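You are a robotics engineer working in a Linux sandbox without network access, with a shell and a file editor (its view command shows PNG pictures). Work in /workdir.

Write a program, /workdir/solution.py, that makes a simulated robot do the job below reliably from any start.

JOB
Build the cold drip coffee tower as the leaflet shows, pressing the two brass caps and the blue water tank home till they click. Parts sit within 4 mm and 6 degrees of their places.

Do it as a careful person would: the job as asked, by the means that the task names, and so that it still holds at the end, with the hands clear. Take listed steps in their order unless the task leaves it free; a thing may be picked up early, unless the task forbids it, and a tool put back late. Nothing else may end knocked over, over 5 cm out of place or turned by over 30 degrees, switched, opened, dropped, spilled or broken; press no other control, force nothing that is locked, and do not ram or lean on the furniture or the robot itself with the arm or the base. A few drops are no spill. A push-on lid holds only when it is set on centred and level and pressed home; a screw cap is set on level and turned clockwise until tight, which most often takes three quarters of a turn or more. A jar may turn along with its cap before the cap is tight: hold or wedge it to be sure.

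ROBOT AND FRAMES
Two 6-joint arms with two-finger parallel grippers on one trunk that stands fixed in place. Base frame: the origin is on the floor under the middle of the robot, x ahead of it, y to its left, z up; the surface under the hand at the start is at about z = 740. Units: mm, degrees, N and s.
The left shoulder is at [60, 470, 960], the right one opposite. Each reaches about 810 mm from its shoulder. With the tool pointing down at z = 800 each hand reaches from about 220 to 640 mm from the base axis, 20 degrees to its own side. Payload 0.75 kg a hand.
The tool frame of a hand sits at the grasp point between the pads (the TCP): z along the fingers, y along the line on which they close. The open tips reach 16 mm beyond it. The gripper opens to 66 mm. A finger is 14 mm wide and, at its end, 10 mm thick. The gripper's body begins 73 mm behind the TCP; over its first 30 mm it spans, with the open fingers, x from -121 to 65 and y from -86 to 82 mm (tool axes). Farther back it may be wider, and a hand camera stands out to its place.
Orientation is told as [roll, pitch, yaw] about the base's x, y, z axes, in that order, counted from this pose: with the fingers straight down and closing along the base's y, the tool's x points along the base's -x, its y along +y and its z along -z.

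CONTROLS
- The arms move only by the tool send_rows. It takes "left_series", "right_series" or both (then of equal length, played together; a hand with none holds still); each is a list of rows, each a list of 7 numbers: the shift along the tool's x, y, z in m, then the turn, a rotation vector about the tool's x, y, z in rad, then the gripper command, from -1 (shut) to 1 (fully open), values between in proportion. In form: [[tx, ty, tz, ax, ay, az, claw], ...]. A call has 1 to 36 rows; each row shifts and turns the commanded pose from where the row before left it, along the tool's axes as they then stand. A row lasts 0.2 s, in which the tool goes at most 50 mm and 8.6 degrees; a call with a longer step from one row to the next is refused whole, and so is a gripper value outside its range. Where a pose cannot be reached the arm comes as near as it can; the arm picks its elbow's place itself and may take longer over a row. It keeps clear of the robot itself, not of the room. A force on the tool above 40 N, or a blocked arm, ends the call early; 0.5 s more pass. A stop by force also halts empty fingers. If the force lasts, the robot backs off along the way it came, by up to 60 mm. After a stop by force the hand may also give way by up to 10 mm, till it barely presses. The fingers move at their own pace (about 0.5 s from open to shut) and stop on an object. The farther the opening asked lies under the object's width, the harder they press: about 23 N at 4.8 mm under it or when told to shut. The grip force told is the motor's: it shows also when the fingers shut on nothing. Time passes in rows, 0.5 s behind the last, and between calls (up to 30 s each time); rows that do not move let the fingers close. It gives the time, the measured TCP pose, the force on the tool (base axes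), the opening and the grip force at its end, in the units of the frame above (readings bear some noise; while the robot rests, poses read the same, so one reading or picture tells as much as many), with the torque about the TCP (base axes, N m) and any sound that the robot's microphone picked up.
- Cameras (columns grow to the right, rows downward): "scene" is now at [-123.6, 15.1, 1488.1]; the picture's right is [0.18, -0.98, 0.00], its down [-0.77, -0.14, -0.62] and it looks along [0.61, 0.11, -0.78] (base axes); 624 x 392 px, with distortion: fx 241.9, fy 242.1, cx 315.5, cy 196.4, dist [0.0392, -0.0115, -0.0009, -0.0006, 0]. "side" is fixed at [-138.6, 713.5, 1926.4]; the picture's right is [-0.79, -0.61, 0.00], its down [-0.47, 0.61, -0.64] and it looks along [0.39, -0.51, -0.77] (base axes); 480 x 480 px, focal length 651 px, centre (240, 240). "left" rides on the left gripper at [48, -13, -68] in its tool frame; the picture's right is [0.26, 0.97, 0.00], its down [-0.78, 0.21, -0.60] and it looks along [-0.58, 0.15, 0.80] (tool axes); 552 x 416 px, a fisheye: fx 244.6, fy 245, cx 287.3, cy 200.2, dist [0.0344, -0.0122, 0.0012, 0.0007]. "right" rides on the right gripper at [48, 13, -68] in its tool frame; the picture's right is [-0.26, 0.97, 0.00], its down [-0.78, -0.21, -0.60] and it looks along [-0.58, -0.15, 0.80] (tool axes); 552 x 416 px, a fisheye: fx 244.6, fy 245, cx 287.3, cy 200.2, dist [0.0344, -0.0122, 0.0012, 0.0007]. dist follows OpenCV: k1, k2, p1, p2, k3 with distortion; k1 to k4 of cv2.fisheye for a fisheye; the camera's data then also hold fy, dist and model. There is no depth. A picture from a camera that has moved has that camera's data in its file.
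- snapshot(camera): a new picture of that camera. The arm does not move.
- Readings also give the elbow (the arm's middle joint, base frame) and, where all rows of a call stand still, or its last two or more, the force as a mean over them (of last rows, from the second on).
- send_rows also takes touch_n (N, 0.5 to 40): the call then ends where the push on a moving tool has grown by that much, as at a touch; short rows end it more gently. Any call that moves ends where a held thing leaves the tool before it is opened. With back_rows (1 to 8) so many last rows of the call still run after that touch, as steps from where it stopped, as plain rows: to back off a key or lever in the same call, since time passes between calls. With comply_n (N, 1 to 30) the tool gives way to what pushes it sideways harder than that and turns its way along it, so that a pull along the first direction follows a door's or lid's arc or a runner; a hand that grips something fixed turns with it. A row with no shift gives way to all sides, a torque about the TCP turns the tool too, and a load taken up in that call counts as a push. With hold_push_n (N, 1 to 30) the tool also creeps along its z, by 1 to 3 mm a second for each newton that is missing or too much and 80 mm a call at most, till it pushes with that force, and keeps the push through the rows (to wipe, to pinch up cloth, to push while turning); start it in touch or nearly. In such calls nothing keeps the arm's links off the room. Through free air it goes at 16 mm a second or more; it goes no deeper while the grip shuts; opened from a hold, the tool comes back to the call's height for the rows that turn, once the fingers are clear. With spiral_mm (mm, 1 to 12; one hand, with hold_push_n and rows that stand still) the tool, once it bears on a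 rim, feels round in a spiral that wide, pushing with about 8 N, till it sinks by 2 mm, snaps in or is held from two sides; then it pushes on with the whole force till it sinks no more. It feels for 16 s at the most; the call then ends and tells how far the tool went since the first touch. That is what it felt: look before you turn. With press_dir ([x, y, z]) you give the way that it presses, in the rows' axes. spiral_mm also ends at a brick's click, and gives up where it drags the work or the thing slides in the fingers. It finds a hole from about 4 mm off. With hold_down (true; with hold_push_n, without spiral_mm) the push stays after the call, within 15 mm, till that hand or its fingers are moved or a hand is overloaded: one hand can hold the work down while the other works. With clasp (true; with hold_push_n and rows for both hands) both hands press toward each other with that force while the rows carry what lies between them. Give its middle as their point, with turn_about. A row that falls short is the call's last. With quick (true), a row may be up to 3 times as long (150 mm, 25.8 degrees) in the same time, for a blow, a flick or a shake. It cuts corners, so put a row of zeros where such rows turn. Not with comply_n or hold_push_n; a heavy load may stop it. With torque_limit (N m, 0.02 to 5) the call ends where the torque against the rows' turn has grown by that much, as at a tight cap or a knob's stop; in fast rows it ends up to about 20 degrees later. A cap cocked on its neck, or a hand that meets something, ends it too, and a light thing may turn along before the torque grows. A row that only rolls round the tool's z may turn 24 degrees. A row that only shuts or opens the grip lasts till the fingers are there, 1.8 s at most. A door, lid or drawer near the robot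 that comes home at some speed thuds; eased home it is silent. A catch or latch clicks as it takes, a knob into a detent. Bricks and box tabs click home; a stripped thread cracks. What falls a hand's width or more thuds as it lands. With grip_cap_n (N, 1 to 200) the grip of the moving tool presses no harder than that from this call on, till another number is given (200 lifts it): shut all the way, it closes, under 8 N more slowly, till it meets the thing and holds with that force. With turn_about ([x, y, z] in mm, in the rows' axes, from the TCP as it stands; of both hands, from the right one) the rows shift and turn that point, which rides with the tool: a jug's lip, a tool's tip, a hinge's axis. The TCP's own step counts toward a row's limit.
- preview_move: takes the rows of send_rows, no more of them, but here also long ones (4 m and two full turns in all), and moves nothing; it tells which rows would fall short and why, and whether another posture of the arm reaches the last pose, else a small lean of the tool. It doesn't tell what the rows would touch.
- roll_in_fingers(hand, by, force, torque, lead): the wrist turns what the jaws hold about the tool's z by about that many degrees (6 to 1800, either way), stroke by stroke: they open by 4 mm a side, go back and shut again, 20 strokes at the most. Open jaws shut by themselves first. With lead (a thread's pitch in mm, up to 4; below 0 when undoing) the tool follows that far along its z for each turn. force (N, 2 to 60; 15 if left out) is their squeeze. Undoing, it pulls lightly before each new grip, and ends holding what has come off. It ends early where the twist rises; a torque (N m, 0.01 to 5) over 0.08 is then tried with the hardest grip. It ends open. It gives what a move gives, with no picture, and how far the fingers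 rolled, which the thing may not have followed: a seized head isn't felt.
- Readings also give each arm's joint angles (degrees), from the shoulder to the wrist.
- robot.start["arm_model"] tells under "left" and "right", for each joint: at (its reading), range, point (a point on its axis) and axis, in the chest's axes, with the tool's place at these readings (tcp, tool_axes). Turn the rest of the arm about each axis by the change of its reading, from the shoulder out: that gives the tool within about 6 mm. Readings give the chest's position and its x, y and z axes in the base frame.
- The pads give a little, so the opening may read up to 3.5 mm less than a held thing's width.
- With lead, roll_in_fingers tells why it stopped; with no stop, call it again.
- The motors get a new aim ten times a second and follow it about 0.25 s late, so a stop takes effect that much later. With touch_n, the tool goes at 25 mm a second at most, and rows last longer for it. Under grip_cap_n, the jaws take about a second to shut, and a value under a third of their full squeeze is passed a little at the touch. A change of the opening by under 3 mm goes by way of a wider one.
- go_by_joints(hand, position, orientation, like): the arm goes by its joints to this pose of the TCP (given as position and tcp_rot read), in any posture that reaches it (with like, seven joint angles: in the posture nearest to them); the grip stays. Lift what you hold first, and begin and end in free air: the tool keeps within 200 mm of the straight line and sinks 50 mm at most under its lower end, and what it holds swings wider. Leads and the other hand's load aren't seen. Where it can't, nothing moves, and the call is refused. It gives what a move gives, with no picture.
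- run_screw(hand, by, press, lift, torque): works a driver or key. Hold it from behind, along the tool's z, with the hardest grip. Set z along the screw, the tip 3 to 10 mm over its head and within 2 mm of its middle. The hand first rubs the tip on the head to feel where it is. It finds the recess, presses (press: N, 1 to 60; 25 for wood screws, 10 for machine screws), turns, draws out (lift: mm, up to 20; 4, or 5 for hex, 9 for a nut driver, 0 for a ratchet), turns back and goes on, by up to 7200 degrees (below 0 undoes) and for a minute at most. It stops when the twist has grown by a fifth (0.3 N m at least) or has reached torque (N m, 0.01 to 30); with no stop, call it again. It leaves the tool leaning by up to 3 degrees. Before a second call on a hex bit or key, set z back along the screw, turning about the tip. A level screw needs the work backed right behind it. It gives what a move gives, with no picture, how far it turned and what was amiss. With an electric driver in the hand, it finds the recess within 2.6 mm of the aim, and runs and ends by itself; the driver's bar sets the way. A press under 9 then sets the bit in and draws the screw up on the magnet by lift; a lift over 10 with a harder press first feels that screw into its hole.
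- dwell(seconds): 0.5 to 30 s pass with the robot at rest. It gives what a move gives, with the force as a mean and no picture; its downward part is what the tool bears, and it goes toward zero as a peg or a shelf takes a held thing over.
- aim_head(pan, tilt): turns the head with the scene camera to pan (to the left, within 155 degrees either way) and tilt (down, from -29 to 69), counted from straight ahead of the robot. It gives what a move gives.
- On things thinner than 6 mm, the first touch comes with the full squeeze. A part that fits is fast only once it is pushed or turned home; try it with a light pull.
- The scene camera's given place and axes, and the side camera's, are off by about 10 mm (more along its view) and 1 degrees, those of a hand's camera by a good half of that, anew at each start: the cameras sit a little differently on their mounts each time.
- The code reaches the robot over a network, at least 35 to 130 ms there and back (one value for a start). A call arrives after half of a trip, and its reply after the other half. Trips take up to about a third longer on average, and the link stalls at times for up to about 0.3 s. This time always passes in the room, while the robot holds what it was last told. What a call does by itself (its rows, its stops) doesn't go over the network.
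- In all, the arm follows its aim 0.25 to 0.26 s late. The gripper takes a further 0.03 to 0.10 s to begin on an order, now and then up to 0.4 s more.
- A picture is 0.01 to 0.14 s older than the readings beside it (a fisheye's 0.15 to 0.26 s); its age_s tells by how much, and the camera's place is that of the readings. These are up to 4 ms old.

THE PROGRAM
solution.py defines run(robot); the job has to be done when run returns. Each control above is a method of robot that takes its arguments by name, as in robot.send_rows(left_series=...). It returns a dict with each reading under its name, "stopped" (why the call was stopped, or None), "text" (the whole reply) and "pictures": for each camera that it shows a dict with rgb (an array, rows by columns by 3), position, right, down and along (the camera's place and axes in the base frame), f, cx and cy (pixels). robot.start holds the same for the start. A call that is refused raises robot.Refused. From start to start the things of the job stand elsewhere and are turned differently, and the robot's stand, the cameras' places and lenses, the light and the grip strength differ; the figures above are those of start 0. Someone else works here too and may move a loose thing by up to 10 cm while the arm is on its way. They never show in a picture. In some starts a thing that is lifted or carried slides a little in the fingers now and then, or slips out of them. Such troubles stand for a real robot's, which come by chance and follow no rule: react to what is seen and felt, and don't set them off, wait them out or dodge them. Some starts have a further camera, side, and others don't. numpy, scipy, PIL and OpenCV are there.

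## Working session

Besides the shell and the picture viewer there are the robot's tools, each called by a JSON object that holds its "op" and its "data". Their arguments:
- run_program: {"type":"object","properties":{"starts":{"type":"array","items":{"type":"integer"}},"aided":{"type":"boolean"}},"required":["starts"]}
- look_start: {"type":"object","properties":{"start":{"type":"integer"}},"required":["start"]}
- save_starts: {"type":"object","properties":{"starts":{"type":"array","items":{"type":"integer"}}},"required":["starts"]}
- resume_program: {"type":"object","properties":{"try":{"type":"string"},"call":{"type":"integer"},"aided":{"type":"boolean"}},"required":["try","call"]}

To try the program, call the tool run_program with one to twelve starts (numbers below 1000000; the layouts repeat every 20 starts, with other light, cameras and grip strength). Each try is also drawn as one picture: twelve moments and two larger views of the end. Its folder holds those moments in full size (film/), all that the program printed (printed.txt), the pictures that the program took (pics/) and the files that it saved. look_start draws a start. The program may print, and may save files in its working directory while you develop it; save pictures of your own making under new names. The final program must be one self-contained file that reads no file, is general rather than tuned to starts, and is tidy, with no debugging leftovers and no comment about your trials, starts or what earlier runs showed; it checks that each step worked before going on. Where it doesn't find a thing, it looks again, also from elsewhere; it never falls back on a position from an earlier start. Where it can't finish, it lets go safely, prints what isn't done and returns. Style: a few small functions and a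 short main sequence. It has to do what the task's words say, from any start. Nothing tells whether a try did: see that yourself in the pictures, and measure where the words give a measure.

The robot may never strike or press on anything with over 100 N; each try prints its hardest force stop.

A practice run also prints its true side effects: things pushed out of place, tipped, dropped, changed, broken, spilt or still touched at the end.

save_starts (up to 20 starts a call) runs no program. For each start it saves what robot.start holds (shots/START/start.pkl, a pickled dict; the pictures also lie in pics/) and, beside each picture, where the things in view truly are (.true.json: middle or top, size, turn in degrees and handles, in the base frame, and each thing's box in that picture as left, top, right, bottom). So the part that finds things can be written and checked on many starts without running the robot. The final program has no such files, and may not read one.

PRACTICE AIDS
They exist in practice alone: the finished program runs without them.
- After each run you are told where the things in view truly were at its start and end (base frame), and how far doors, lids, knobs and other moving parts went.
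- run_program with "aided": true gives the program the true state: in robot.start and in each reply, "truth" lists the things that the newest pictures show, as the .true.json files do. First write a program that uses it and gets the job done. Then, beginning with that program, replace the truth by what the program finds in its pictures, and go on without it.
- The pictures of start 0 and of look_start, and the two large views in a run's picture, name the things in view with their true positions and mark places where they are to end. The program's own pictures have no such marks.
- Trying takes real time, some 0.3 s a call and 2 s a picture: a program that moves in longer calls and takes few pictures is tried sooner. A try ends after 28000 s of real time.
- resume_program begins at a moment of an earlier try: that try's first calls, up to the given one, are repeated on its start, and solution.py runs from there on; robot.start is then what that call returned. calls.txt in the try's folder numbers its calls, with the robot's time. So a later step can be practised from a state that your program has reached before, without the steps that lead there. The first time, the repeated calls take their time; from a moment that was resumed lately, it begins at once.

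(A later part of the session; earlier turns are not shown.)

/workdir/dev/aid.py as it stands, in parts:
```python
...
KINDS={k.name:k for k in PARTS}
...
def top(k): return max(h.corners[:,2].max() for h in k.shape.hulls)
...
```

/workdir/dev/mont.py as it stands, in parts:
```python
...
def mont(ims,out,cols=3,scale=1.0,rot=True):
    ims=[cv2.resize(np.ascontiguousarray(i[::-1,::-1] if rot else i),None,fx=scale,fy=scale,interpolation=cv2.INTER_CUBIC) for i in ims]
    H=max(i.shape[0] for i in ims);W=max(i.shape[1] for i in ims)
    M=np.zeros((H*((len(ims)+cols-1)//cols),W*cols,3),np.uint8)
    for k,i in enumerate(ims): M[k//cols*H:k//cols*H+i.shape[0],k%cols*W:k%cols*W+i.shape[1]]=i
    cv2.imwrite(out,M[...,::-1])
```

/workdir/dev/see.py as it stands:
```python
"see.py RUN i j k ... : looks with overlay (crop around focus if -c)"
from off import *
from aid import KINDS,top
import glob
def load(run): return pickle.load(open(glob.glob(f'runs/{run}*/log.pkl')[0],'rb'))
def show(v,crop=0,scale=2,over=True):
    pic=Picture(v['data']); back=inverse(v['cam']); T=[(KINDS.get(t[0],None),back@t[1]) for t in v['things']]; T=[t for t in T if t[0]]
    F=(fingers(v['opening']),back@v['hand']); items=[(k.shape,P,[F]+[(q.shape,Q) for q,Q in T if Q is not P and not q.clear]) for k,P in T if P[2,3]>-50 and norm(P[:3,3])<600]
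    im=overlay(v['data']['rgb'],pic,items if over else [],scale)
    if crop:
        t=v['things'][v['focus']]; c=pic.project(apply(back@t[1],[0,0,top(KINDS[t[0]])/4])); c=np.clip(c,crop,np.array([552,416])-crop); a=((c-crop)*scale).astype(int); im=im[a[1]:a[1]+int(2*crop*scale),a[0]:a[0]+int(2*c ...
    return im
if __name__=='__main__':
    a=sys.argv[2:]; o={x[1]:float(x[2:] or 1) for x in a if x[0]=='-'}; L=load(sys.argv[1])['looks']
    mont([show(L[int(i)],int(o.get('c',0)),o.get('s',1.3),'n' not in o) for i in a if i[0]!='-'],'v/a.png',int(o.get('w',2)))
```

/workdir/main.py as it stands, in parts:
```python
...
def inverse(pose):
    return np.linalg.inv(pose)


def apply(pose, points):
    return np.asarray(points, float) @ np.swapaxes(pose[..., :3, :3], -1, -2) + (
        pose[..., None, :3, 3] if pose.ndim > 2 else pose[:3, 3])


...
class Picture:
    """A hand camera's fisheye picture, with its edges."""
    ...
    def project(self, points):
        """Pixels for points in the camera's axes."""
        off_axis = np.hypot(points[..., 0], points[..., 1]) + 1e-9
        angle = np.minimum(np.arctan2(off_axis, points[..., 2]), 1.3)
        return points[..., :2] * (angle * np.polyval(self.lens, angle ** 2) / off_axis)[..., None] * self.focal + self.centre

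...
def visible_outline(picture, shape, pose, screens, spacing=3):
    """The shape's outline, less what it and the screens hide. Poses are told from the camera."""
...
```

{"op": "run_program", "data": {"starts": [1,8], "aided": true}}

```text
start 1: the program ran to its end; ended at 954 s after 479 calls; force stops 0; side effects: tower lid on the floor; tower valve is still touched; tower bowl is still touched; tower high was dropped, not set down; tower valve was dropped, not set down; tower bowl was dropped, not set down; picture: runs/016_start1/film.png
truly, at the start (base frame, mm): coffee tower base middle [369.0, 48.0, 759.0], turned -89.0 degrees; dark tower post middle [684.0, 285.0, 811.0], turned -115.0 degrees; pale tower post middle [635.0, 179.0, 802.0], turned -115.0 degrees; dark tower post middle [660.0, 232.0, 811.0], turned -115.0 degrees; pale tower post middle [611.0, 127.0, 802.0], turned -115.0 degrees; dark tower shelf middle [472.0, -329.0, 758.0], turned -85.0 degrees; pale tower shelf middle [562.0, -321.0, 758.0], turned -85.0 degrees; small glass beaker middle [395.0, -154.0, 775.0], turned -90.0 degrees; amber coffee funnel middle [586.0, 22.0, 770.0], turned 172.0 degrees; steel filter disc middle [379.0, 245.0, 754.0], turned -4.0 degrees; white drip dish middle [314.0, -152.0, 748.0], turned -92.0 degrees; brass drip nozzle middle [502.0, -97.0, 757.0], turned 140.0 degrees; wooden tank lid middle [482.0, 254.0, 753.0], turned 80.0 degrees; brass post cap middle [530.0, 79.0, 750.0], turned 172.0 degrees; brass post cap middle [493.0, -153.0, 750.0], turned 77.0 degrees; blue water tank middle [287.0, -288.0, 776.0], turned -41.0 degrees
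truly, at the end (base frame, mm): coffee tower base middle [369.0, 48.0, 759.0], turned -89.0 degrees; dark tower post middle [370.0, -24.0, 819.0], turned -140.0 degrees; pale tower post middle [370.0, -24.0, 909.0], turned -154.0 degrees; dark tower post middle [367.0, 120.0, 819.0], turned -100.0 degrees; pale tower post middle [388.0, 98.0, 770.0], turned 87.0 degrees; dark tower shelf middle [497.0, 49.0, 744.0], turned -84.0 degrees; pale tower shelf middle [287.0, 62.0, 749.0], turned -89.0 degrees; small glass beaker middle [368.0, 48.0, 795.0], turned -75.0 degrees; amber coffee funnel middle [368.0, 47.0, 842.0], turned 120.0 degrees; steel filter disc middle [369.0, 46.0, 849.0], turned -12.0 degrees; white drip dish middle [375.0, 50.0, 880.0], turned -70.0 degrees; brass drip nozzle middle [0.0, 124.0, 157.0], turned 8.0 degrees; wooden tank lid middle [780.0, 246.0, 13.0], turned 63.0 degrees; brass post cap middle [338.0, 79.0, 771.0], turned -158.0 degrees; brass post cap middle [370.0, -24.0, 958.0], turned 74.0 degrees; blue water tank middle [100.0, -55.0, 173.0], turned 104.0 degrees
| tank 0.58/56 est-true [0.6 2.5 3.7] lean 3.0/2 foot 173 off [ -4.8  -3.7 -30.8] op 66.0 F [ 2.8 -6.6  2.8]
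L213 c446 leave l jump 0.4/0.1 | tank 0.61/51 est-true [1.6 3.2 1.8] lean 6.4/5 foot 147 off [ -9.4 -10.6 -56.5] op 66.0 F [ 2.8 -6.6  2.8]
L214 c448 leave l jump 0.1/0.0 | tank 0.60/31 est-true [1.1 2.4 1.4] lean 7.7/7 foot 133 off [-12.  -16.4 -69.8] op 66.0 F [ 2.8 -6.6  2.8]
L215 c450 leave l jump 0.1/0.0 | tank 0.52/24 est-true [1.3 3.2 1.4] lean 7.1/7 foot 132 off [-11.1 -17.6 -70.8] op 66.0 F [ 2.8 -6.6  2.8]
  TEXT 453 heard: thud
L216 c454 leave l jump 0.1/0.0 | tank 0.30/83 est-true [267.5  99.8 781.9] lean 1.2/49 foot -621 off [ -2.3   2.8 -30.6] op 66.0 F [ 2.8 -6.6  2.8]
L217 c455 leave r jump 2.5/0.4 | tank 0.18/147 est-true [267.5  99.8 781.9] lean 1.2/49 foot -621 off [ -2.3   2.8 -30.6] op 66.2 F [-0.1  0.7 -5.5]
== lid 455
L218 c458 take l jump 0.3/0.1 | lid 0.82/232 est-true [ 1.4  0.9 -0. ] lean 0.0/0 foot 0 rel [-0.3 -0.8 22.8] [ 0.6 -1.1  0. ] op 40.3 F [-7.8  4.2  2.5]
L219 c460 take l jump 1.2/0.2 | lid 0.56/266 est-true [0.7 0.2 0. ] lean 0.0/0 foot 0 rel [ 2.4 -1.3 -0.5] [-0.2  0.1 -0.1] op 40.3 F [-1.3 -0.4  3.6]
L220 c463 take l jump 0.1/0.0 | lid 0.75/212 est-true [ 0.2 -1.4 -3.8] lean 1.4/0 foot 22 rel [-0.3  0.  -0.5] [ 0.4  1.1 -0.1] op 16.5 F [-1.6  1.1 -6.5]
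L221 c467 leave l jump 5.8/1.6 | lid 0.71/212 est-true [3.  0.6 1. ] lean 1.5/1 foot 268 off [ 0.5  0.7 25.2] op 16.5 F [  9.  -13.8   4.9]
L222 c468 leave r jump 2.1/0.8 | lid 0.61/122 est-true [2.3 1.5 2.4] lean 1.4/1 foot 268 off [-0.1  1.7 26.5] op 66.2 F [ 0.  -1.5  3.3]
L223 c470 leave l jump 1.2/0.3 | lid 0.70/212 est-true [2.  1.6 3.5] lean 0.2/3 foot 262 off [-0.1 -0.1 22.6] op 16.5 F [  9.1 -13.6   5.5]
L224 c471 leave r jump 0.5/0.1 | lid 0.68/123 est-true [2.1 1.6 3.2] lean 0.1/3 foot 262 off [-0.1 -0.2 22.4] op 66.2 F [ 0.  -1.5  3.3]
L225 c473 leave r jump 0.3/0.1 | lid 0.66/120 est-true [2.5 2.  3.4] lean 0.3/3 foot 249 off [-0.6 -0.9  8.5] op 66.2 F [ 0.  -1.5  3.3]
L226 c475 leave r jump 0.2/0.0 | lid 0.69/119 est-true [2.4 2.  4.5] lean 0.8/2 foot 240 off [-0.6 -0.9  0.7] op 66.2 F [ 0.  -1.5  3.3]
  TEXT 477 heard: thud
L227 c478 leave r jump 0.2/0.0 | lid 0.17/138 est-true [-411.8 -201.4  984.8] lean 0.7/0 foot -740 off [ 0.1 -0.3 -0.1] op 66.2 F [ 0.  -1.5  3.3]
L228 c479 leave l jump 1.6/0.3 | lid 0.07/234 est-true [-411.8 -201.4  984.8] lean 0.7/0 foot -740 off [5.5 0.7 0.5] op 39.5 F [ 0.3  0.9 -6.4]
calls 479 looks 229 wall 1118 cpu 235

start 8: the program ran to its end; ended at 53 s after 29 calls; force stops 0; side effects: tower carafe is still touched; picture: runs/016_start8/film.png
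truly, at the start (base frame, mm): coffee tower base middle [420.0, -103.0, 759.0], turned 82.0 degrees; dark tower post middle [616.0, 314.0, 811.0], turned -74.0 degrees; pale tower post middle [648.0, 202.0, 802.0], turned -74.0 degrees; dark tower post middle [632.0, 258.0, 811.0], turned -74.0 degrees; pale tower post middle [663.0, 146.0, 802.0], turned -74.0 degrees; dark tower shelf middle [485.0, -367.0, 758.0], turned -96.0 degrees; pale tower shelf middle [575.0, -376.0, 758.0], turned -96.0 degrees; small glass beaker middle [365.0, 147.0, 775.0], turned 152.0 degrees; amber coffee funnel middle [397.0, 331.0, 770.0], turned 145.0 degrees; steel filter disc middle [377.0, 55.0, 754.0], turned 123.0 degrees; white drip dish middle [465.0, 206.0, 748.0], turned -13.0 degrees; brass drip nozzle middle [309.0, -119.0, 757.0], turned 59.0 degrees; wooden tank lid middle [561.0, 46.0, 753.0], turned 178.0 degrees; brass post cap middle [341.0, -488.0, 750.0], turned -37.0 degrees; brass post cap middle [564.0, -28.0, 750.0], turned 150.0 degrees; blue water tank middle [291.0, -296.0, 776.0], turned -40.0 degrees
truly, at the end (base frame, mm): coffee tower base middle [420.0, -103.0, 759.0], turned 82.0 degrees; dark tower post middle [616.0, 314.0, 811.0], turned -74.0 degrees; pale tower post middle [648.0, 202.0, 802.0], turned -74.0 degrees; dark tower post middle [632.0, 258.0, 811.0], turned -74.0 degrees; pale tower post middle [663.0, 146.0, 802.0], turned -74.0 degrees; dark tower shelf middle [485.0, -367.0, 758.0], turned -96.0 degrees; pale tower shelf middle [575.0, -376.0, 758.0], turned -96.0 degrees; small glass beaker middle [367.0, 148.0, 800.0], turned 151.0 degrees; amber coffee funnel middle [397.0, 331.0, 770.0], turned 145.0 degrees;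 steel filter disc middle [377.0, 55.0, 754.0], turned 123.0 degrees; white drip dish middle [465.0, 206.0, 748.0], turned -13.0 degrees; brass drip nozzle middle [309.0, -119.0, 757.0], turned 59.0 degrees; wooden tank lid middle [561.0, 46.0, 753.0], turned 178.0 degrees; brass post cap middle [341.0, -488.0, 750.0], turned -37.0 degrees; brass post cap middle [564.0, -28.0, 750.0], turned 150.0 degrees; blue water tank middle [291.0, -296.0, 776.0], turned -40.0 degrees
L0 c4 boot l jump 7.6/4.6 base:0.86 fter:0.73 dish:0.93 llid:0.85 ccap:0.82 bker:0.51 fnel:0.84
L1 c6 boot l jump 2.2/0.8 base:0.91 dost:0.80 dost:0.94 post:0.71 dish:0.96 llid:0.84
L2 c8 boot l jump 0.7/0.1 dost:0.83 dost:0.87 fter:0.79 dish:0.98 llid:0.90 bker:0.49 fnel:0.84
L3 c10 boot l jump 4.3/0.3 dost:0.78 dish:0.94 fnel:0.87
left [ 0.2 -1.1  1.2 -1.4 -1.1 -4. ]
L4 c13 boot r jump 2.9/3.4 base:0.94 delf:0.86 nzle:0.98 llid:0.82 ccap:0.77 tank:0.80
L5 c15 boot r jump 3.2/0.3 base:0.93 delf:0.77 pelf:0.88 dish:0.91 llid:0.94 ccap:0.80 bker:0.30
L6 c17 boot r jump 1.7/0.7 base:0.90 delf:0.88 pelf:0.96 ccap:0.81
L7 c19 boot r jump 2.7/0.5 base:0.80 delf:0.87 pelf:0.91 ccap:0.76 tank:0.84
right [-0.1  0.1 -0.7 -0.2  1.4  2.7]
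16 things
== beaker 20
L8 c22 take l jump 5.5/1.1 | beaker 0.46/211 est-true [ 0.8  0.4 -0. ] lean 0.0/0 foot 0 rel [-3.7  1.3 55. ] [ 0.5 -0.3  0.6] op 66.0 F [-4.4  7.1  3.6]
L9 c24 take l jump 0.4/0.1 | beaker 0.42/211 est-true [ 0.3  0.8 -0.1] lean 0.0/0 foot 0 rel [-0.5  0.3 58.8] [ 0.1 -0.1 -0.1] op 66.0 F [-4.9  7.   2. ]
L10 c26 take l jump 0.6/0.1 | beaker 0.49/330 est-true [ 0.3  0.9 -0. ] lean 0.0/0 foot 0 rel [-0.7 -0.2  0.4] [ 0.2 -0.2  0.1] op 66.0 F [-3.6  5.5  3. ]
L11 c29 take l jump 0.7/0.2 | beaker 0.60/323 est-true [ 1.   1.1 -1. ] lean 5.9/0 foot 25 rel [-0.   0.1 -0.9] [-1.2 -5.5  0.7] op 54.9 F [-0.7  1.8 -6.4]
Traceback (most recent call last):
  File "solution.py", line 5, in run
    try: build(b)
         ~~~~~^^^
  File "/workdir/main.py", line 1031, in build
    fit_part(bench, BEAKER, on(base, 20))
    ~~~~~~~~^^^^^^^^^^^^^^^^^^^^^^^^^^^^^
  File "/workdir/dev/aid.py", line 63, in fit_part
    print('==',kind.name,b.robot.n); return _fit(b,kind,*a)
                                            ~~~~^^^^^^^^^^^
  File "/workdir/main.py", line 1009, in fit_part
    leave(bench, thing, site if direct else lambda: carry.goal, around(thing))
    ~~~~~^^^^^^^^^^^^^^^^^^^^^^^^^^^^^^^^^^^^^^^^^^^^^^^^^^^^^^^^^^^^^^^^^^^^^
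  File "/workdir/main.py", line 957, in leave
    raise Trouble("the hand has no room there")
main.Trouble: the hand has no room there
calls 29 looks 12 wall 49 cpu 12
```

```bash
cd /workdir; sed -i 's/ F \[.*//' runs/016_start1/printed.txt; grep -v " take " runs/016_start1/printed.txt | sed -n '11,125p' | cut -c1-150 | sed 's/ leave / /; s/est-true/e/; s/jump //'
```

```text
16 things
== beaker 20
L12 c32 r 4.2/0.5 | beaker 0.76/304 e [0.3 0.7 0.3] lean 1.0/4 foot 37 off [-1.1 -2.8 19.3] op 54.9
L13 c33 l 5.6/0.7 | beaker 0.60/89 e [0.2 0.5 1. ] lean 1.3/4 foot 37 off [-1.3 -3.3 20.1] op 66.0
L14 c35 r 0.7/0.2 | beaker 0.72/307 e [ 0.3 -0.3 -0.8] lean 0.2/2 foot 43 off [ 0.6  1.4 24.3] op 54.9
L15 c36 l 0.8/0.1 | beaker 0.56/89 e [0.2 0.4 1. ] lean 0.2/2 foot 43 off [ 0.5  1.1 25. ] op 66.0
L16 c38 l 0.3/0.1 | beaker 0.70/86 e [-0.  -0.7  0.6] lean 0.2/2 foot 28 off [ 0.4 -0.1 10.6] op 66.0
L17 c40 l 0.2/0.0 | beaker 0.76/83 e [ 1.4 -0.3  1. ] lean 0.6/2 foot 19 off [0.4 1.4 2.1] op 66.0
L18 c43 l 0.1/0.1 | beaker 0.75/123 e [1.1 1.1 2.7] lean 1.0/0 foot 20 off [0.  1.1 2.8] op 66.0
L19 c44 r 2.3/0.4 | beaker 0.61/209 e [0.1 1.6 3.3] lean 0.3/0 foot 20 off [-0.6  1.3  3.4] op 65.9
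== dark post 44
L24 c58 l 6.2/0.7 | dark post 0.75/317 e [ 1.  -1.4  0.4] lean 0.7/2 foot 50 off [ 2.7 -8.5 30.9] op 19.8
L25 c59 r 6.8/0.6 | dark post 0.69/87 e [ 0.8 -0.7  0.9] lean 0.7/2 foot 50 off [ 2.5 -7.8 31.5] op 65.9
L26 c61 l 1.1/0.2 | dark post 0.76/319 e [ 1.  -1.7 -0.8] lean 1.1/2 foot 58 off [ 3.  -4.  37.8] op 19.8
L27 c62 r 0.8/0.1 | dark post 0.74/78 e [ 0.9 -1.1  0.9] lean 1.1/2 foot 58 off [ 2.9 -3.4 38.5] op 65.9
L28 c64 l 0.2/0.1 | dark post 0.76/319 e [ 0.4 -1.   0.5] lean 0.7/1 foot 55 off [-0.2 -1.1 36.1] op 19.8
L29 c65 r 0.4/0.1 | dark post 0.76/77 e [ 1.3 -0.7  1.8] lean 0.7/1 foot 55 off [-0.2 -0.8 36.4] op 65.9
L30 c67 r 0.2/0.0 | dark post 0.63/76 e [ 1.1 -0.6  1.6] lean 0.3/0 foot 38 off [-1.9  1.1 19.2] op 65.9
L31 c69 r 0.2/0.0 | dark post 0.71/63 e [1.  0.6 1.2] lean 0.2/0 foot 20 off [ 1.5 -1.   1.8] op 65.9
L32 c72 r 0.2/0.0 | dark post 0.73/118 e [3.1 0.6 2.7] lean 1.7/0 foot 20 off [ 1.6 -0.2  2.4] op 65.9
L33 c73 l 2.0/0.4 | dark post 0.54/247 e [ 0.5 -0.7  3.8] lean 0.8/0 foot 20 off [ 0.7 -0.5  3.5] op 42.7
== dark post 73
L38 c86 l 5.6/0.1 | dark post 0.68/336 e [ 0.9  0.3 -1. ] lean 0.6/1 foot 48 off [-1.5 -3.8 27.6] op 19.8
L39 c87 r 6.3/0.3 | dark post 0.92/52 e [0.8 0.3 0. ] lean 0.5/1 foot 48 off [-1.6 -3.6 27.7] op 65.9
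L40 c89 l 1.0/0.2 | dark post 0.67/336 e [ 0.3  0.3 -1.5] lean 0.3/1 foot 57 off [ 0.7 -1.4 36.2] op 19.8
L41 c90 r 0.3/0.0 | dark post 0.90/52 e [ 1.5  0.1 -1.4] lean 0.7/1 foot 57 off [ 1.3 -1.8 36.2] op 65.9
L42 c92 l 0.2/0.1 | dark post 0.66/337 e [ 0.6  0.8 -1. ] lean 0.3/0 foot 55 off [ 0.7  1.2 33.6] op 19.8
L43 c93 r 0.2/0.0 | dark post 0.89/52 e [ 1.9  0.6 -1. ] lean 0.3/0 foot 54 off [ 1.2  0.8 33.6] op 65.9
L44 c95 l 0.1/0.0 | dark post 0.65/336 e [ 0.7  0.3 -1. ] lean 0.3/0 foot 55 off [-0.2 -0.  33.6] op 19.8
L45 c96 r 0.1/0.0 | dark post 0.88/52 e [ 1.   0.1 -1.1] lean 0.1/0 foot 54 off [ 0.3 -0.5 33.6] op 65.9
L46 c98 r 0.1/0.0 | dark post 0.81/51 e [ 1.2  0.5 -0.9] lean 0.2/1 foot 41 off [-0.2  0.2 20.7] op 65.9
L47 c100 r 0.1/0.0 | dark post 0.93/39 e [-0.4 -1.4 -0.6] lean 0.3/0 foot 21 off [ 0.2 -1.9  0. ] op 65.9
L48 c103 r 0.2/0.0 | dark post 0.69/101 e [3.6 0.7 0.2] lean 1.1/0 foot 20 off [ 1.8  0.1 -0.1] op 65.9
L49 c104 l 1.6/0.2 | dark post 0.72/211 e [ 2.1  0.1 -0.5] lean 0.2/0 foot 20 off [ 1.3 -0.2 -0.9] op 42.9
== dark shelf 104
L54 c118 r 3.0/0.4 | dark shelf 0.66/424 e [-0.3  0.1  3.7] lean 1.3/1 foot 148 off [-0.4  2.2 39.7] yaw -0.13 op 55.0
L55 c119 l 5.0/0.9 | dark shelf 0.80/155 e [-0.1  0.3  1.6] lean 1.1/1 foot 148 off [-0.4  2.  37.6] yaw -0.14 op 66.0
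L56 c121 r 0.5/0.1 | dark shelf 0.79/422 e [-0.4  1.2 -1.1] lean 0.2/1 foot 154 off [ 0.6  0.3 41.9] yaw -0.13 op 55.0
L57 c122 l 0.8/0.1 | dark shelf 0.84/152 e [-0.5  1.2 -0.1] lean 0.8/1 foot 154 off [ 0.6  0.4 42.9] yaw -0.23 op 66.0
L58 c124 l 0.4/0.1 | dark shelf 0.81/157 e [-0.7  0.4 -0.3] lean 0.2/0 foot 144 off [-0.4 -1.4 31.6] yaw 0.14 op 66.0
L59 c126 l 0.1/0.0 | dark shelf 0.79/167 e [-0.2  1.1 -0.6] lean 1.8/1 foot 139 off [ 7.4 -4.  26.3] yaw -0.04 op 66.0
  TEXT 128 heard: thud
L60 c129 l 0.1/0.0 | dark shelf 0.18/234 e [-126.5    0.2  112.3] lean 1.0/1 foot 0 off [ 1.4 -0.5  1.2] yaw 0.12 op 66.0
L61 c130 r 5.3/0.4 | dark shelf 0.19/318 e [-126.5    0.2  114.3] lean 1.0/0 foot 0 off [ 1.2 -1.   1.1] yaw 0.10 op 66.2
== funnel 130
L68 c147 l 2.9/0.5 | funnel 0.66/277 e [ 0.7 -1.9  0.5] lean 0.2/1 foot 128 off [-3.8  3.1 21.7] op 50.8
L69 c148 r 3.2/0.2 | funnel 0.25/95 e [ 0.8 -1.9  0.5] lean 0.2/1 foot 128 off [-3.8  3.1 21.7] op 66.2
L70 c150 l 0.4/0.4 | funnel 0.67/272 e [ 1.2 -2.  -0.8] lean 0.2/1 foot 139 off [-1.2  1.  30.3] op 50.8
L71 c151 r 0.5/0.1 | funnel 0.29/113 e [ 1.2 -2.   0.2] lean 0.2/1 foot 138 off [-1.1  1.  30.4] op 66.2
L72 c153 l 0.6/0.0 | funnel 0.67/272 e [ 0.4 -2.1 -0.6] lean 0.4/0 foot 138 off [ 1.  -0.9 30.5] op 50.8
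L73 c154 r 0.2/0.0 | funnel 0.27/111 e [ 0.4 -2.1  0.4] lean 0.4/0 foot 138 off [ 1.  -0.9 30.6] op 66.2
L74 c156 l 0.1/0.0 | funnel 0.64/272 e [ 1.1 -2.4 -0.1] lean 0.1/1 foot 137 off [ 0.6  0.6 30.1] op 50.8
L75 c157 r 0.1/0.1 | funnel 0.28/111 e [ 1.1 -2.4 -0. ] lean 0.1/1 foot 137 off [ 0.6  0.7 30.1] op 66.2
L76 c159 r 0.3/0.1 | funnel 0.38/110 e [3.4 0.8 1.7] lean 0.4/1 foot 126 off [-0.1  1.7 20.9] op 66.2
L77 c161 r 0.1/0.0 | funnel 0.54/58 e [2.4 0.8 1.5] lean 0.1/0 foot 105 off [-0.1 -0.2 -1.3] op 66.2
L78 c164 r 0.1/0.0 | funnel 0.12/81 e [ 3.3  1.1 33.7] lean 0.1/0 foot 72 off [-0.2  0.2 -2.1] op 66.2
L79 c165 l 1.8/0.2 | funnel 0.30/148 e [ 3.3  1.1 33.7] lean 0.1/0 foot 72 off [-0.2  0.2 -2.1] op 65.6
== filter 165
L85 c180 l 2.5/0.3 | filter 0.75/172 e [ 1.1 -0.1  0.8] lean 0.4/1 foot 179 off [-3.8  5.1 49.1] op 10.4
L86 c181 r 1.7/0.2 | filter 0.59/82 e [1.  0.1 1.3] lean 0.3/1 foot 179 off [-4.   5.3 49.6] op 66.2
L87 c183 l 0.7/0.1 | filter 0.71/172 e [ 0.5 -0.7  0.8] lean 0.5/1 foot 188 off [-1.3  0.9 58. ] op 10.4
L88 c184 r 0.3/0.0 | filter 0.59/82 e [ 0.5 -0.6  1.4] lean 0.5/1 foot 187 off [-1.3  1.1 58.5] op 66.2
L89 c186 l 0.2/0.0 | filter 0.72/171 e [ 1.1 -1.   0.9] lean 0.1/1 foot 185 off [-0.7  0.6 56.1] op 10.4
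L90 c187 r 0.2/0.0 | filter 0.53/82 e [ 0.1 -1.   2.4] lean 0.0/1 foot 184 off [-0.7  0.6 56.6] op 66.2
L91 c189 r 0.2/0.0 | filter 0.59/81 e [ 0.3 -0.9  2.8] lean 0.1/1 foot 173 off [ 0.5 -0.3 44.9] op 66.2
L92 c191 r 0.2/0.0 | filter 0.61/76 e [ 0.6 -0.3  3. ] lean 0.9/2 foot 131 off [ 3.  -0.8  4.1] op 66.2
L93 c194 r 0.4/0.1 | filter 0.37/94 e [ 6.2  0.  35.9] lean 1.2/0 foot 95 off [ 0.4  2.5 -0. ] op 66.2
L94 c195 l 2.2/0.5 | filter 0.26/183 e [ 6.2  0.  35.9] lean 1.2/0 foot 95 off [ 0.8  2.6 -1. ] op 19.9
== dish 195
L100 c210 r 4.3/0.3 | dish 0.85/185 e [0.3 0.8 2.1] lean 0.3/0 foot 184 off [ 2.3 -3.5 23.9] op 53.6
L101 c211 l 2.2/0.5 | dish 0.70/76 e [0.7 1.4 1. ] lean 0.2/0 foot 184 off [ 2.8 -3.1 22.8] op 66.1
L102 c213 r 0.5/0.1 | dish 0.86/186 e [0.4 1.  0. ] lean 0.2/1 foot 185 off [ 0.4  0.6 22.8] op 53.6
L103 c214 l 0.8/0.0 | dish 0.67/74 e [0.2 0.7 0.9] lean 0.5/1 foot 185 off [ 0.2  0.3 23.7] op 66.1
L104 c216 l 0.4/0.0 | dish 0.64/62 e [0.9 0.4 2.3] lean 0.8/0 foot 174 off [ 1.   0.1 13.1] op 66.1
L105 c218 l 0.2/0.0 | dish 0.68/62 e [1.4 0.3 1.6] lean 0.3/0 foot 163 off [ 1.4 -0.1  2.4] op 66.1
L106 c221 l 0.2/0.1 | dish 0.28/105 e [ 3.7 -1.4 33.3] lean 0.4/13 foot 122 off [1.7 0.3 1. ] op 66.1
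L107 c222 r 1.8/0.4 | dish 0.13/167 e [ 3.7 -1.4 33.3] lean 0.4/13 foot 122 off [ 2.4 -0.2 -0.3] op 66.1
== pale post 222
L112 c236 l 3.3/0.6 | pale post 0.73/302 e [0.6 1.4 1.9] lean 1.0/1 foot 148 off [-5.8  0.2 27.3] op 19.7
L113 c237 r 2.2/0.5 | pale post 0.74/84 e [1.1 0.3 0.4] lean 0.9/1 foot 148 off [-5.3 -0.9 25.8] op 66.1
L114 c239 l 0.5/0.1 | pale post 0.73/302 e [ 1.1 -0.8  0. ] lean 0.3/0 foot 158 off [ 0.3 -0.6 35.4] op 19.7
L115 c240 r 0.5/0.0 | pale post 0.72/81 e [ 1.  -0.5 -0. ] lean 0.3/0 foot 158 off [ 0.3 -0.4 35.4] op 66.1
L116 c242 r 0.3/0.0 | pale post 0.69/77 e [-1.7 -1.2 -0.2] lean 0.2/1 foot 146 off [-0.7 -0.3 23.2] op 66.1
L117 c244 r 0.1/0.0 | pale post 0.69/62 e [-1.3 -0.5  0.5] lean 0.6/1 foot 123 off [1.2 0.3 0.9] op 66.1
L118 c247 r 0.2/0.0 | pale post 0.56/101 e [ 3.2 -1.   0. ] lean 1.4/0 foot 119 off [ 1.4 -0.1 -3.6] op 66.1
L119 c248 l 2.2/0.3 | pale post 0.72/185 e [ 1.1 -1.1 -0.6] lean 0.8/0 foot 119 off [ 0.5 -0.4 -4.2] op 43.0
== pale post 248
L124 c261 l 6.3/0.4 | pale post 0.63/304 e [-0.8  3.1  0.2] lean 0.4/0 foot 145 off [-3.2 -0.1 23.7] op 19.9
L125 c262 r 2.0/0.4 | pale post 0.62/73 e [ 0.2  1.1 -0.2] lean 0.3/0 foot 145 off [-2.1 -1.  23.3] op 66.1
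L126 c264 l 0.8/0.1 | pale post 0.63/300 e [ 0.2  1.7 -1.8] lean 0.0/0 foot 157 off [-0.3 -1.3 33.7] op 19.6
L127 c265 r 0.4/0.1 | pale post 0.84/59 e [ 0.5  1.6 -0.6] lean 0.5/0 foot 156 off [ 0.2 -1.7 33.9] op 66.1
L128 c267 l 0.2/0.0 | pale post 0.68/297 e [ 0.1  1.6 -1.6] lean 0.2/0 foot 156 off [-0.6  0.5 32.9] op 19.6
L129 c268 r 0.3/0.1 | pale post 0.82/59 e [ 0.3  1.5 -1.2] lean 0.4/0 foot 156 off [-0.1  0.2 33.3] op 66.1
L130 c270 r 0.2/0.0 | pale post 0.81/59 e [ 2.4  3.3 -0.8] lean 0.1/1 foot 143 off [ 1.  -0.7 20.7] op 66.1
L131 c272 r 0.2/0.0 | pale post 0.67/63 e [ 3.2  3.4 -1.2] lean 1.6/2 foot 139 off [ 5.5 -6.7 16.2] op 66.1
L132 c275 r 0.0/0.0 | pale post 0.15/101 e [-0.8 14.3 -8.6] lean 0.7/19 foot 129 off [ 0.2 -1.4  0.9] op 66.1
L133 c276 l 0.8/0.2 | pale post 0.55/209 e [-3.5  8.6 -7. ] lean 6.5/19 foot 129 off [-0.1 -2.2  2.8] op 42.6
== pale shelf 276
L139 c293 r 0.0/0.0 | pale shelf 0.89/388 e [ 2.2  0.2 -2.2] lean 0.6/0 foot 234 off [ 1.8 -1.1 30.2] yaw -0.44 op 55.0
L140 c294 l 4.3/0.4 | pale shelf 0.87/150 e [ 2.2  1.  -1.1] lean 0.4/0 foot 234 off [ 2.5 -0.9 31.3] yaw -0.62 op 65.8
L141 c296 r 0.0/0.0 | pale shelf 0.88/388 e [2.5 0.8 0.3] lean 0.1/0 foot 233 off [ 1.4  0.8 32.7] yaw 0.25 op 55.0
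L142 c297 l 0.9/0.1 | pale shelf 0.82/156 e [ 2.   1.3 -0.6] lean 0.3/0 foot 233 off [ 1.9  1.3 31.8] yaw 0.17 op 65.8
L143 c299 r 0.1/0.0 | pale shelf 0.88/386 e [ 1.2  1.8 -0.4] lean 0.0/0 foot 237 off [ 0.3 -0.8 34.9] yaw 0.02 op 55.0
L144 c300 l 0.5/0.1 | pale shelf 0.81/151 e [ 1.1  2.4 -0.7] lean 0.1/0 foot 237 off [ 1.  -0.8 34.7] yaw 0.02 op 65.8
L145 c302 r 0.1/0.0 | pale shelf 0.88/386 e [ 1.6  2.1 -0.7] lean 0.1/0 foot 236 off [-0.3 -0.3 34.6] yaw 0.13 op 55.0
L146 c303 l 0.4/0.1 | pale shelf 0.80/153 e [ 1.5  2.6 -1. ] lean 0.1/0 foot 236 off [ 0.3 -0.2 34.3] yaw 0.12 op 65.8
L147 c305 l 0.3/0.1 | pale shelf 0.78/166 e [ 0.9  2.8 -1. ] lean 0.2/0 foot 228 off [ 0.5  0.3 26.2] yaw 0.23 op 65.8
L148 c307 l 0.3/0.1 | pale shelf 0.78/169 e [-1.8  3.5  0.3] lean 2.8/3 foot 217 off [ 0.3 -5.1 20.5] yaw -0.49 op 65.8
L149 c310 l 0.5/0.1 | pale shelf 0.24/215 e [ 66.3 -24.5 182.3] lean 0.1/25 foot 0 off [-0.8 -2.1 -3.6] yaw -0.17 op 65.8
L150 c311 r 3.4/0.3 | pale shelf 0.24/257 e [ 66.3 -24.5 182.3] lean 0.1/25 foot 0 off [-0.9 -2.6 -3.6] yaw 0.20 op 66.2
== cap 311
L155 c324 r 2.7/0.4 | cap 0.60/122 e [1.1 1.8 1. ] lean 0.3/3 foot 236 off [-2.9 -2.5 29.3] op 21.1
L156 c325 l 3.2/0.8 | cap 0.62/24 e [1.3 1.9 0.6] lean 0.3/3 foot 236 off [-2.7 -2.4 28.9] op 65.8
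L157 c327 r 0.2/0.1 | cap 0.59/121 e [1.5 1.3 0.7] lean 0.1/3 foot 232 off [-0.4 -2.  26. ] op 21.1
L158 c328 l 0.3/0.1 | cap 0.60/24 e [1.6 1.4 0.8] lean 0.2/3 foot 232 off [-0.4 -2.  26.2] op 65.8
```

View /workdir/runs/016_start1/film.png

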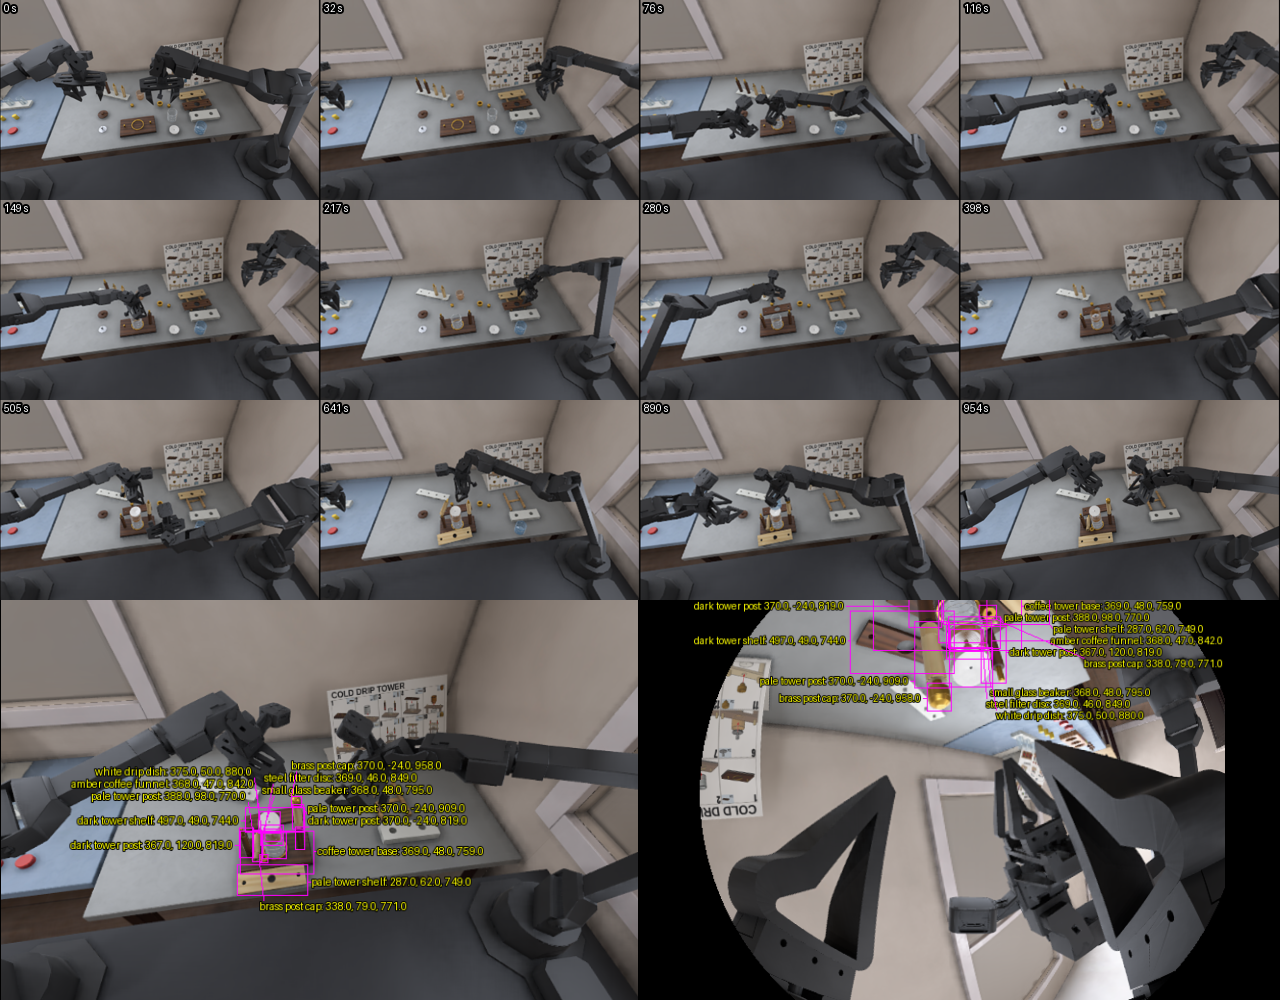

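```bash
cd /workdir; grep " take " runs/016_start1/printed.txt | awk '{print $1,$4,$8,$9}' | tr '\n' ';' | cut -c1-1800; python3 dev/see.py 016 -c75 -s3 -w3 -n 9 21 28 63 81 97 109 152 46
```

```text
L8 r beaker 0.61/206;L9 r beaker 0.58/201;L10 r beaker 0.61/302;L11 r beaker 0.60/302;L20 l dark post;L21 l dark post;L22 l dark post;L23 l dark post;L34 l dark post;L35 l dark post;L36 l dark post;L37 l dark post;L50 r dark shelf;L51 r dark shelf;L52 r dark shelf;L53 r dark shelf;L62 l funnel 0.84/190;L63 l funnel 0.84/191;L64 l funnel 0.82/192;L65 l funnel 0.85/191;L66 l funnel 0.76/287;L67 l funnel 0.77/278;L80 l filter 0.73/177;L81 l filter 0.67/181;L82 l filter 0.70/178;L83 l filter 0.68/199;L84 l filter 0.55/168;L95 r dish 0.96/165;L96 r dish 0.96/159;L97 r dish 0.96/158;L98 r dish 0.95/211;L99 r dish 0.93/186;L108 l pale post;L109 l pale post;L110 l pale post;L111 l pale post;L120 l pale post;L121 l pale post;L122 l pale post;L123 l pale post;L134 r pale shelf;L135 r pale shelf;L136 r pale shelf;L137 r pale shelf;L138 r pale shelf;L151 r cap 0.75/105;L152 r cap 0.76/105;L153 r cap 0.78/146;L154 r cap 0.75/126;L171 l cap 0.48/108;L172 l cap 0.71/106;L173 l cap 0.74/108;L174 l cap 0.62/133;L175 l cap 0.73/102;L188 r nozzle 0.92/156;L189 r nozzle 0.92/155;L190 r nozzle 0.92/155;L191 r nozzle 0.92/153;L192 r nozzle 0.90/204;L193 r nozzle 0.87/171;L202 r tank 0.74/189;L203 r tank 0.76/184;L204 r tank 0.74/181;L205 r tank 0.76/179;L206 r tank 0.72/282;L207 r tank 0.72/289;L218 l lid 0.82/232;L219 l lid 0.56/266;L220 l lid 0.75/212;Traceback (most recent call last):
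  File "/workdir/dev/see.py", line 15, in <module>
    mont([show(L[int(i)],int(o.get('c',0)),o.get('s',1.3),'n' not in o) for i in a if i[0]!='-'],'v/a.png',int(o.get('w',2)))
               ~^^^^^^^^
IndexError: list index out of range
```

View /workdir/v/a.png

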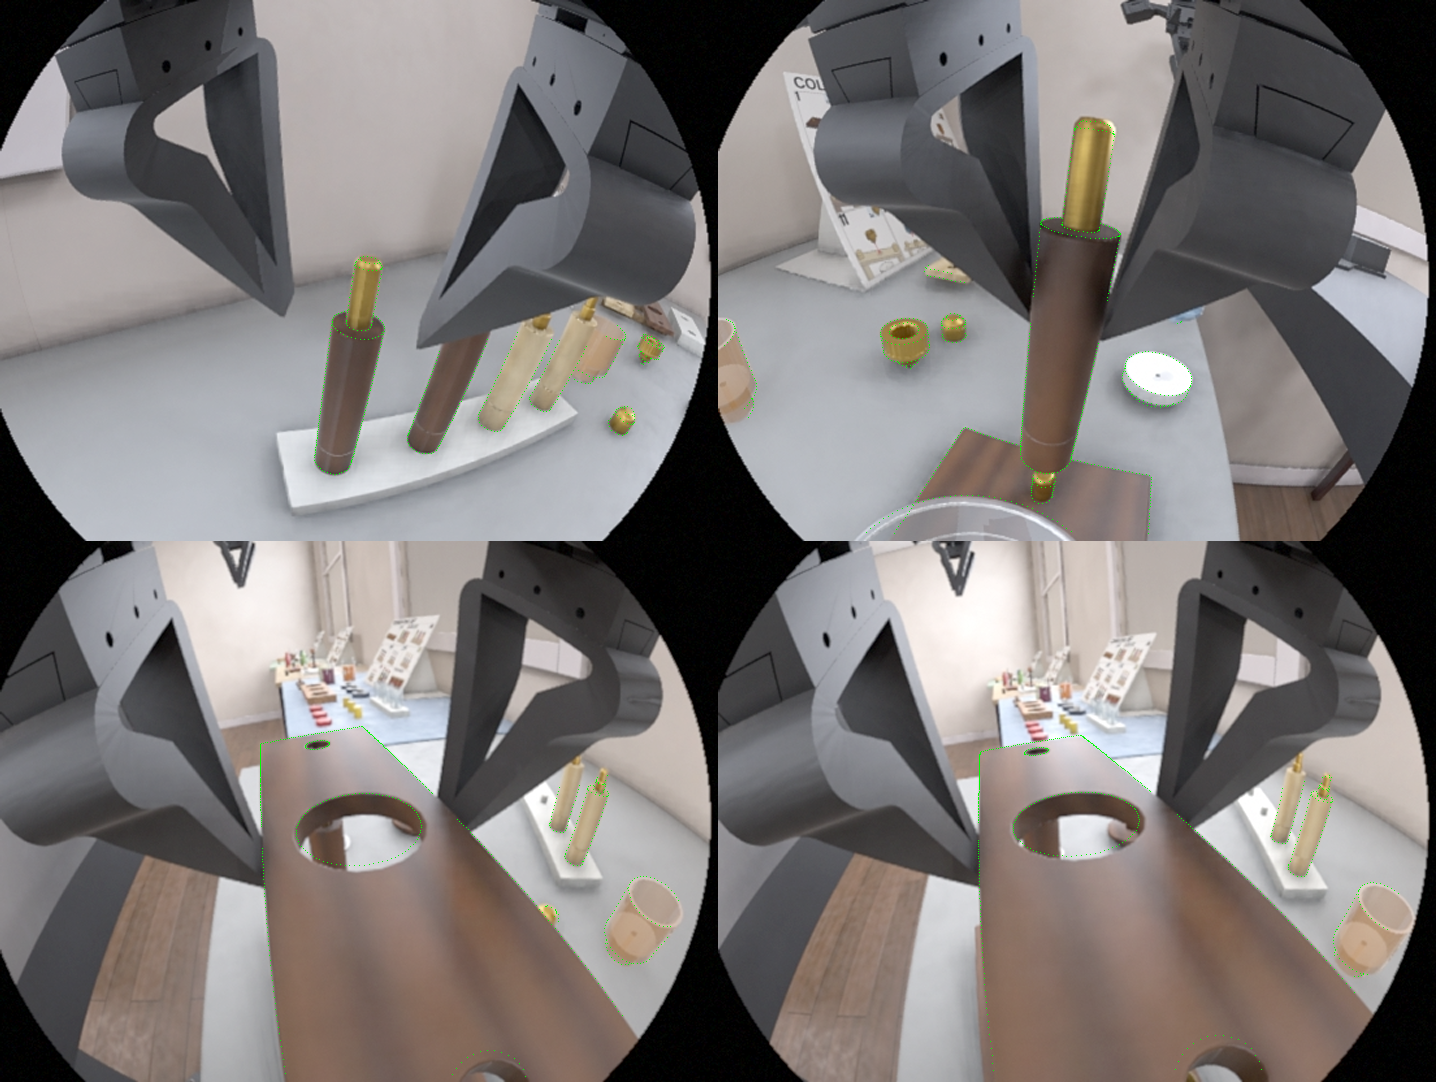

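```bash
cd /workdir; cat > dev/zoom.py <<'EOF'
"zoom.py RUN i[:name] ... upright zoomed views; -n no overlay; -p pixels; -m mm field"
from see import *
def zoom(v,name=None,px=440,over=True,field=None,z=None):
    T=[t for t in v['things'] if t[0]==name] if name else [v['things'][v['focus']]]; t=min(T,key=lambda t:norm(t[1][:3,3]-v['cam'][:3,3])); k=KINDS[t[0]]; P=inverse(v['cam'])@t[1]; pic=Picture(v['data'])
    c=apply(P,[0,0,top(k)/2 if z is None else z]); f=c/norm(c); r=np.cross(f,P[:3,2]); r/=norm(r); d=np.cross(f,r)
    R=field or 1.25*max(norm(h.corners-[0,0,top(k)/2],axis=1).max() for h in k.shape.hulls); g=np.linspace(-R,R,px); A,B=np.meshgrid(g,g)
    im=cv2.remap(v['data']['rgb'],np.float32(pic.project(c+A[...,None]*r+B[...,None]*d)),None,cv2.INTER_LANCZOS4); im=(255*(im/255)**.75).astype(np.uint8)
    if over:
        for u in v['things'] if field else [t]:
            if u[0] not in KINDS: continue
            Q=inverse(v['cam'])@u[1]; p,_=visible_outline(pic,KINDS[u[0]].shape,Q,[],3); p=apply(Q,p); p=p[p@f>10]; p=p*(norm(c)/(p@f))[:,None]-c
            for x,y in zip(p@r,p@d): cv2.circle(im,(int((x+R)/2/R*(px-1)+.5),int((y+R)/2/R*(px-1)+.5)),1,(0,255,0),-1)
    return im
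if __name__=='__main__':
    a=sys.argv[2:]; o={x[1]:float(x[2:] or 1) for x in a if x[0]=='-'}; L=load(sys.argv[1])['looks']
    mont([zoom(L[int(i.split(':')[0])],(i.split(':')[1:]or[''])[0].replace('_',' '),int(o.get('p',360)),'n' not in o,o.get('m'),o.get('z')) for i in a if i[0]!='-'],'v/a.png',int(o.get('w',4)),rot=False)
EOF
python3 dev/zoom.py 016_start1 -n 9 16 63 76 81 91 97 104 152 154 189 193 203 207 218 225
```

```text
(no output)
```

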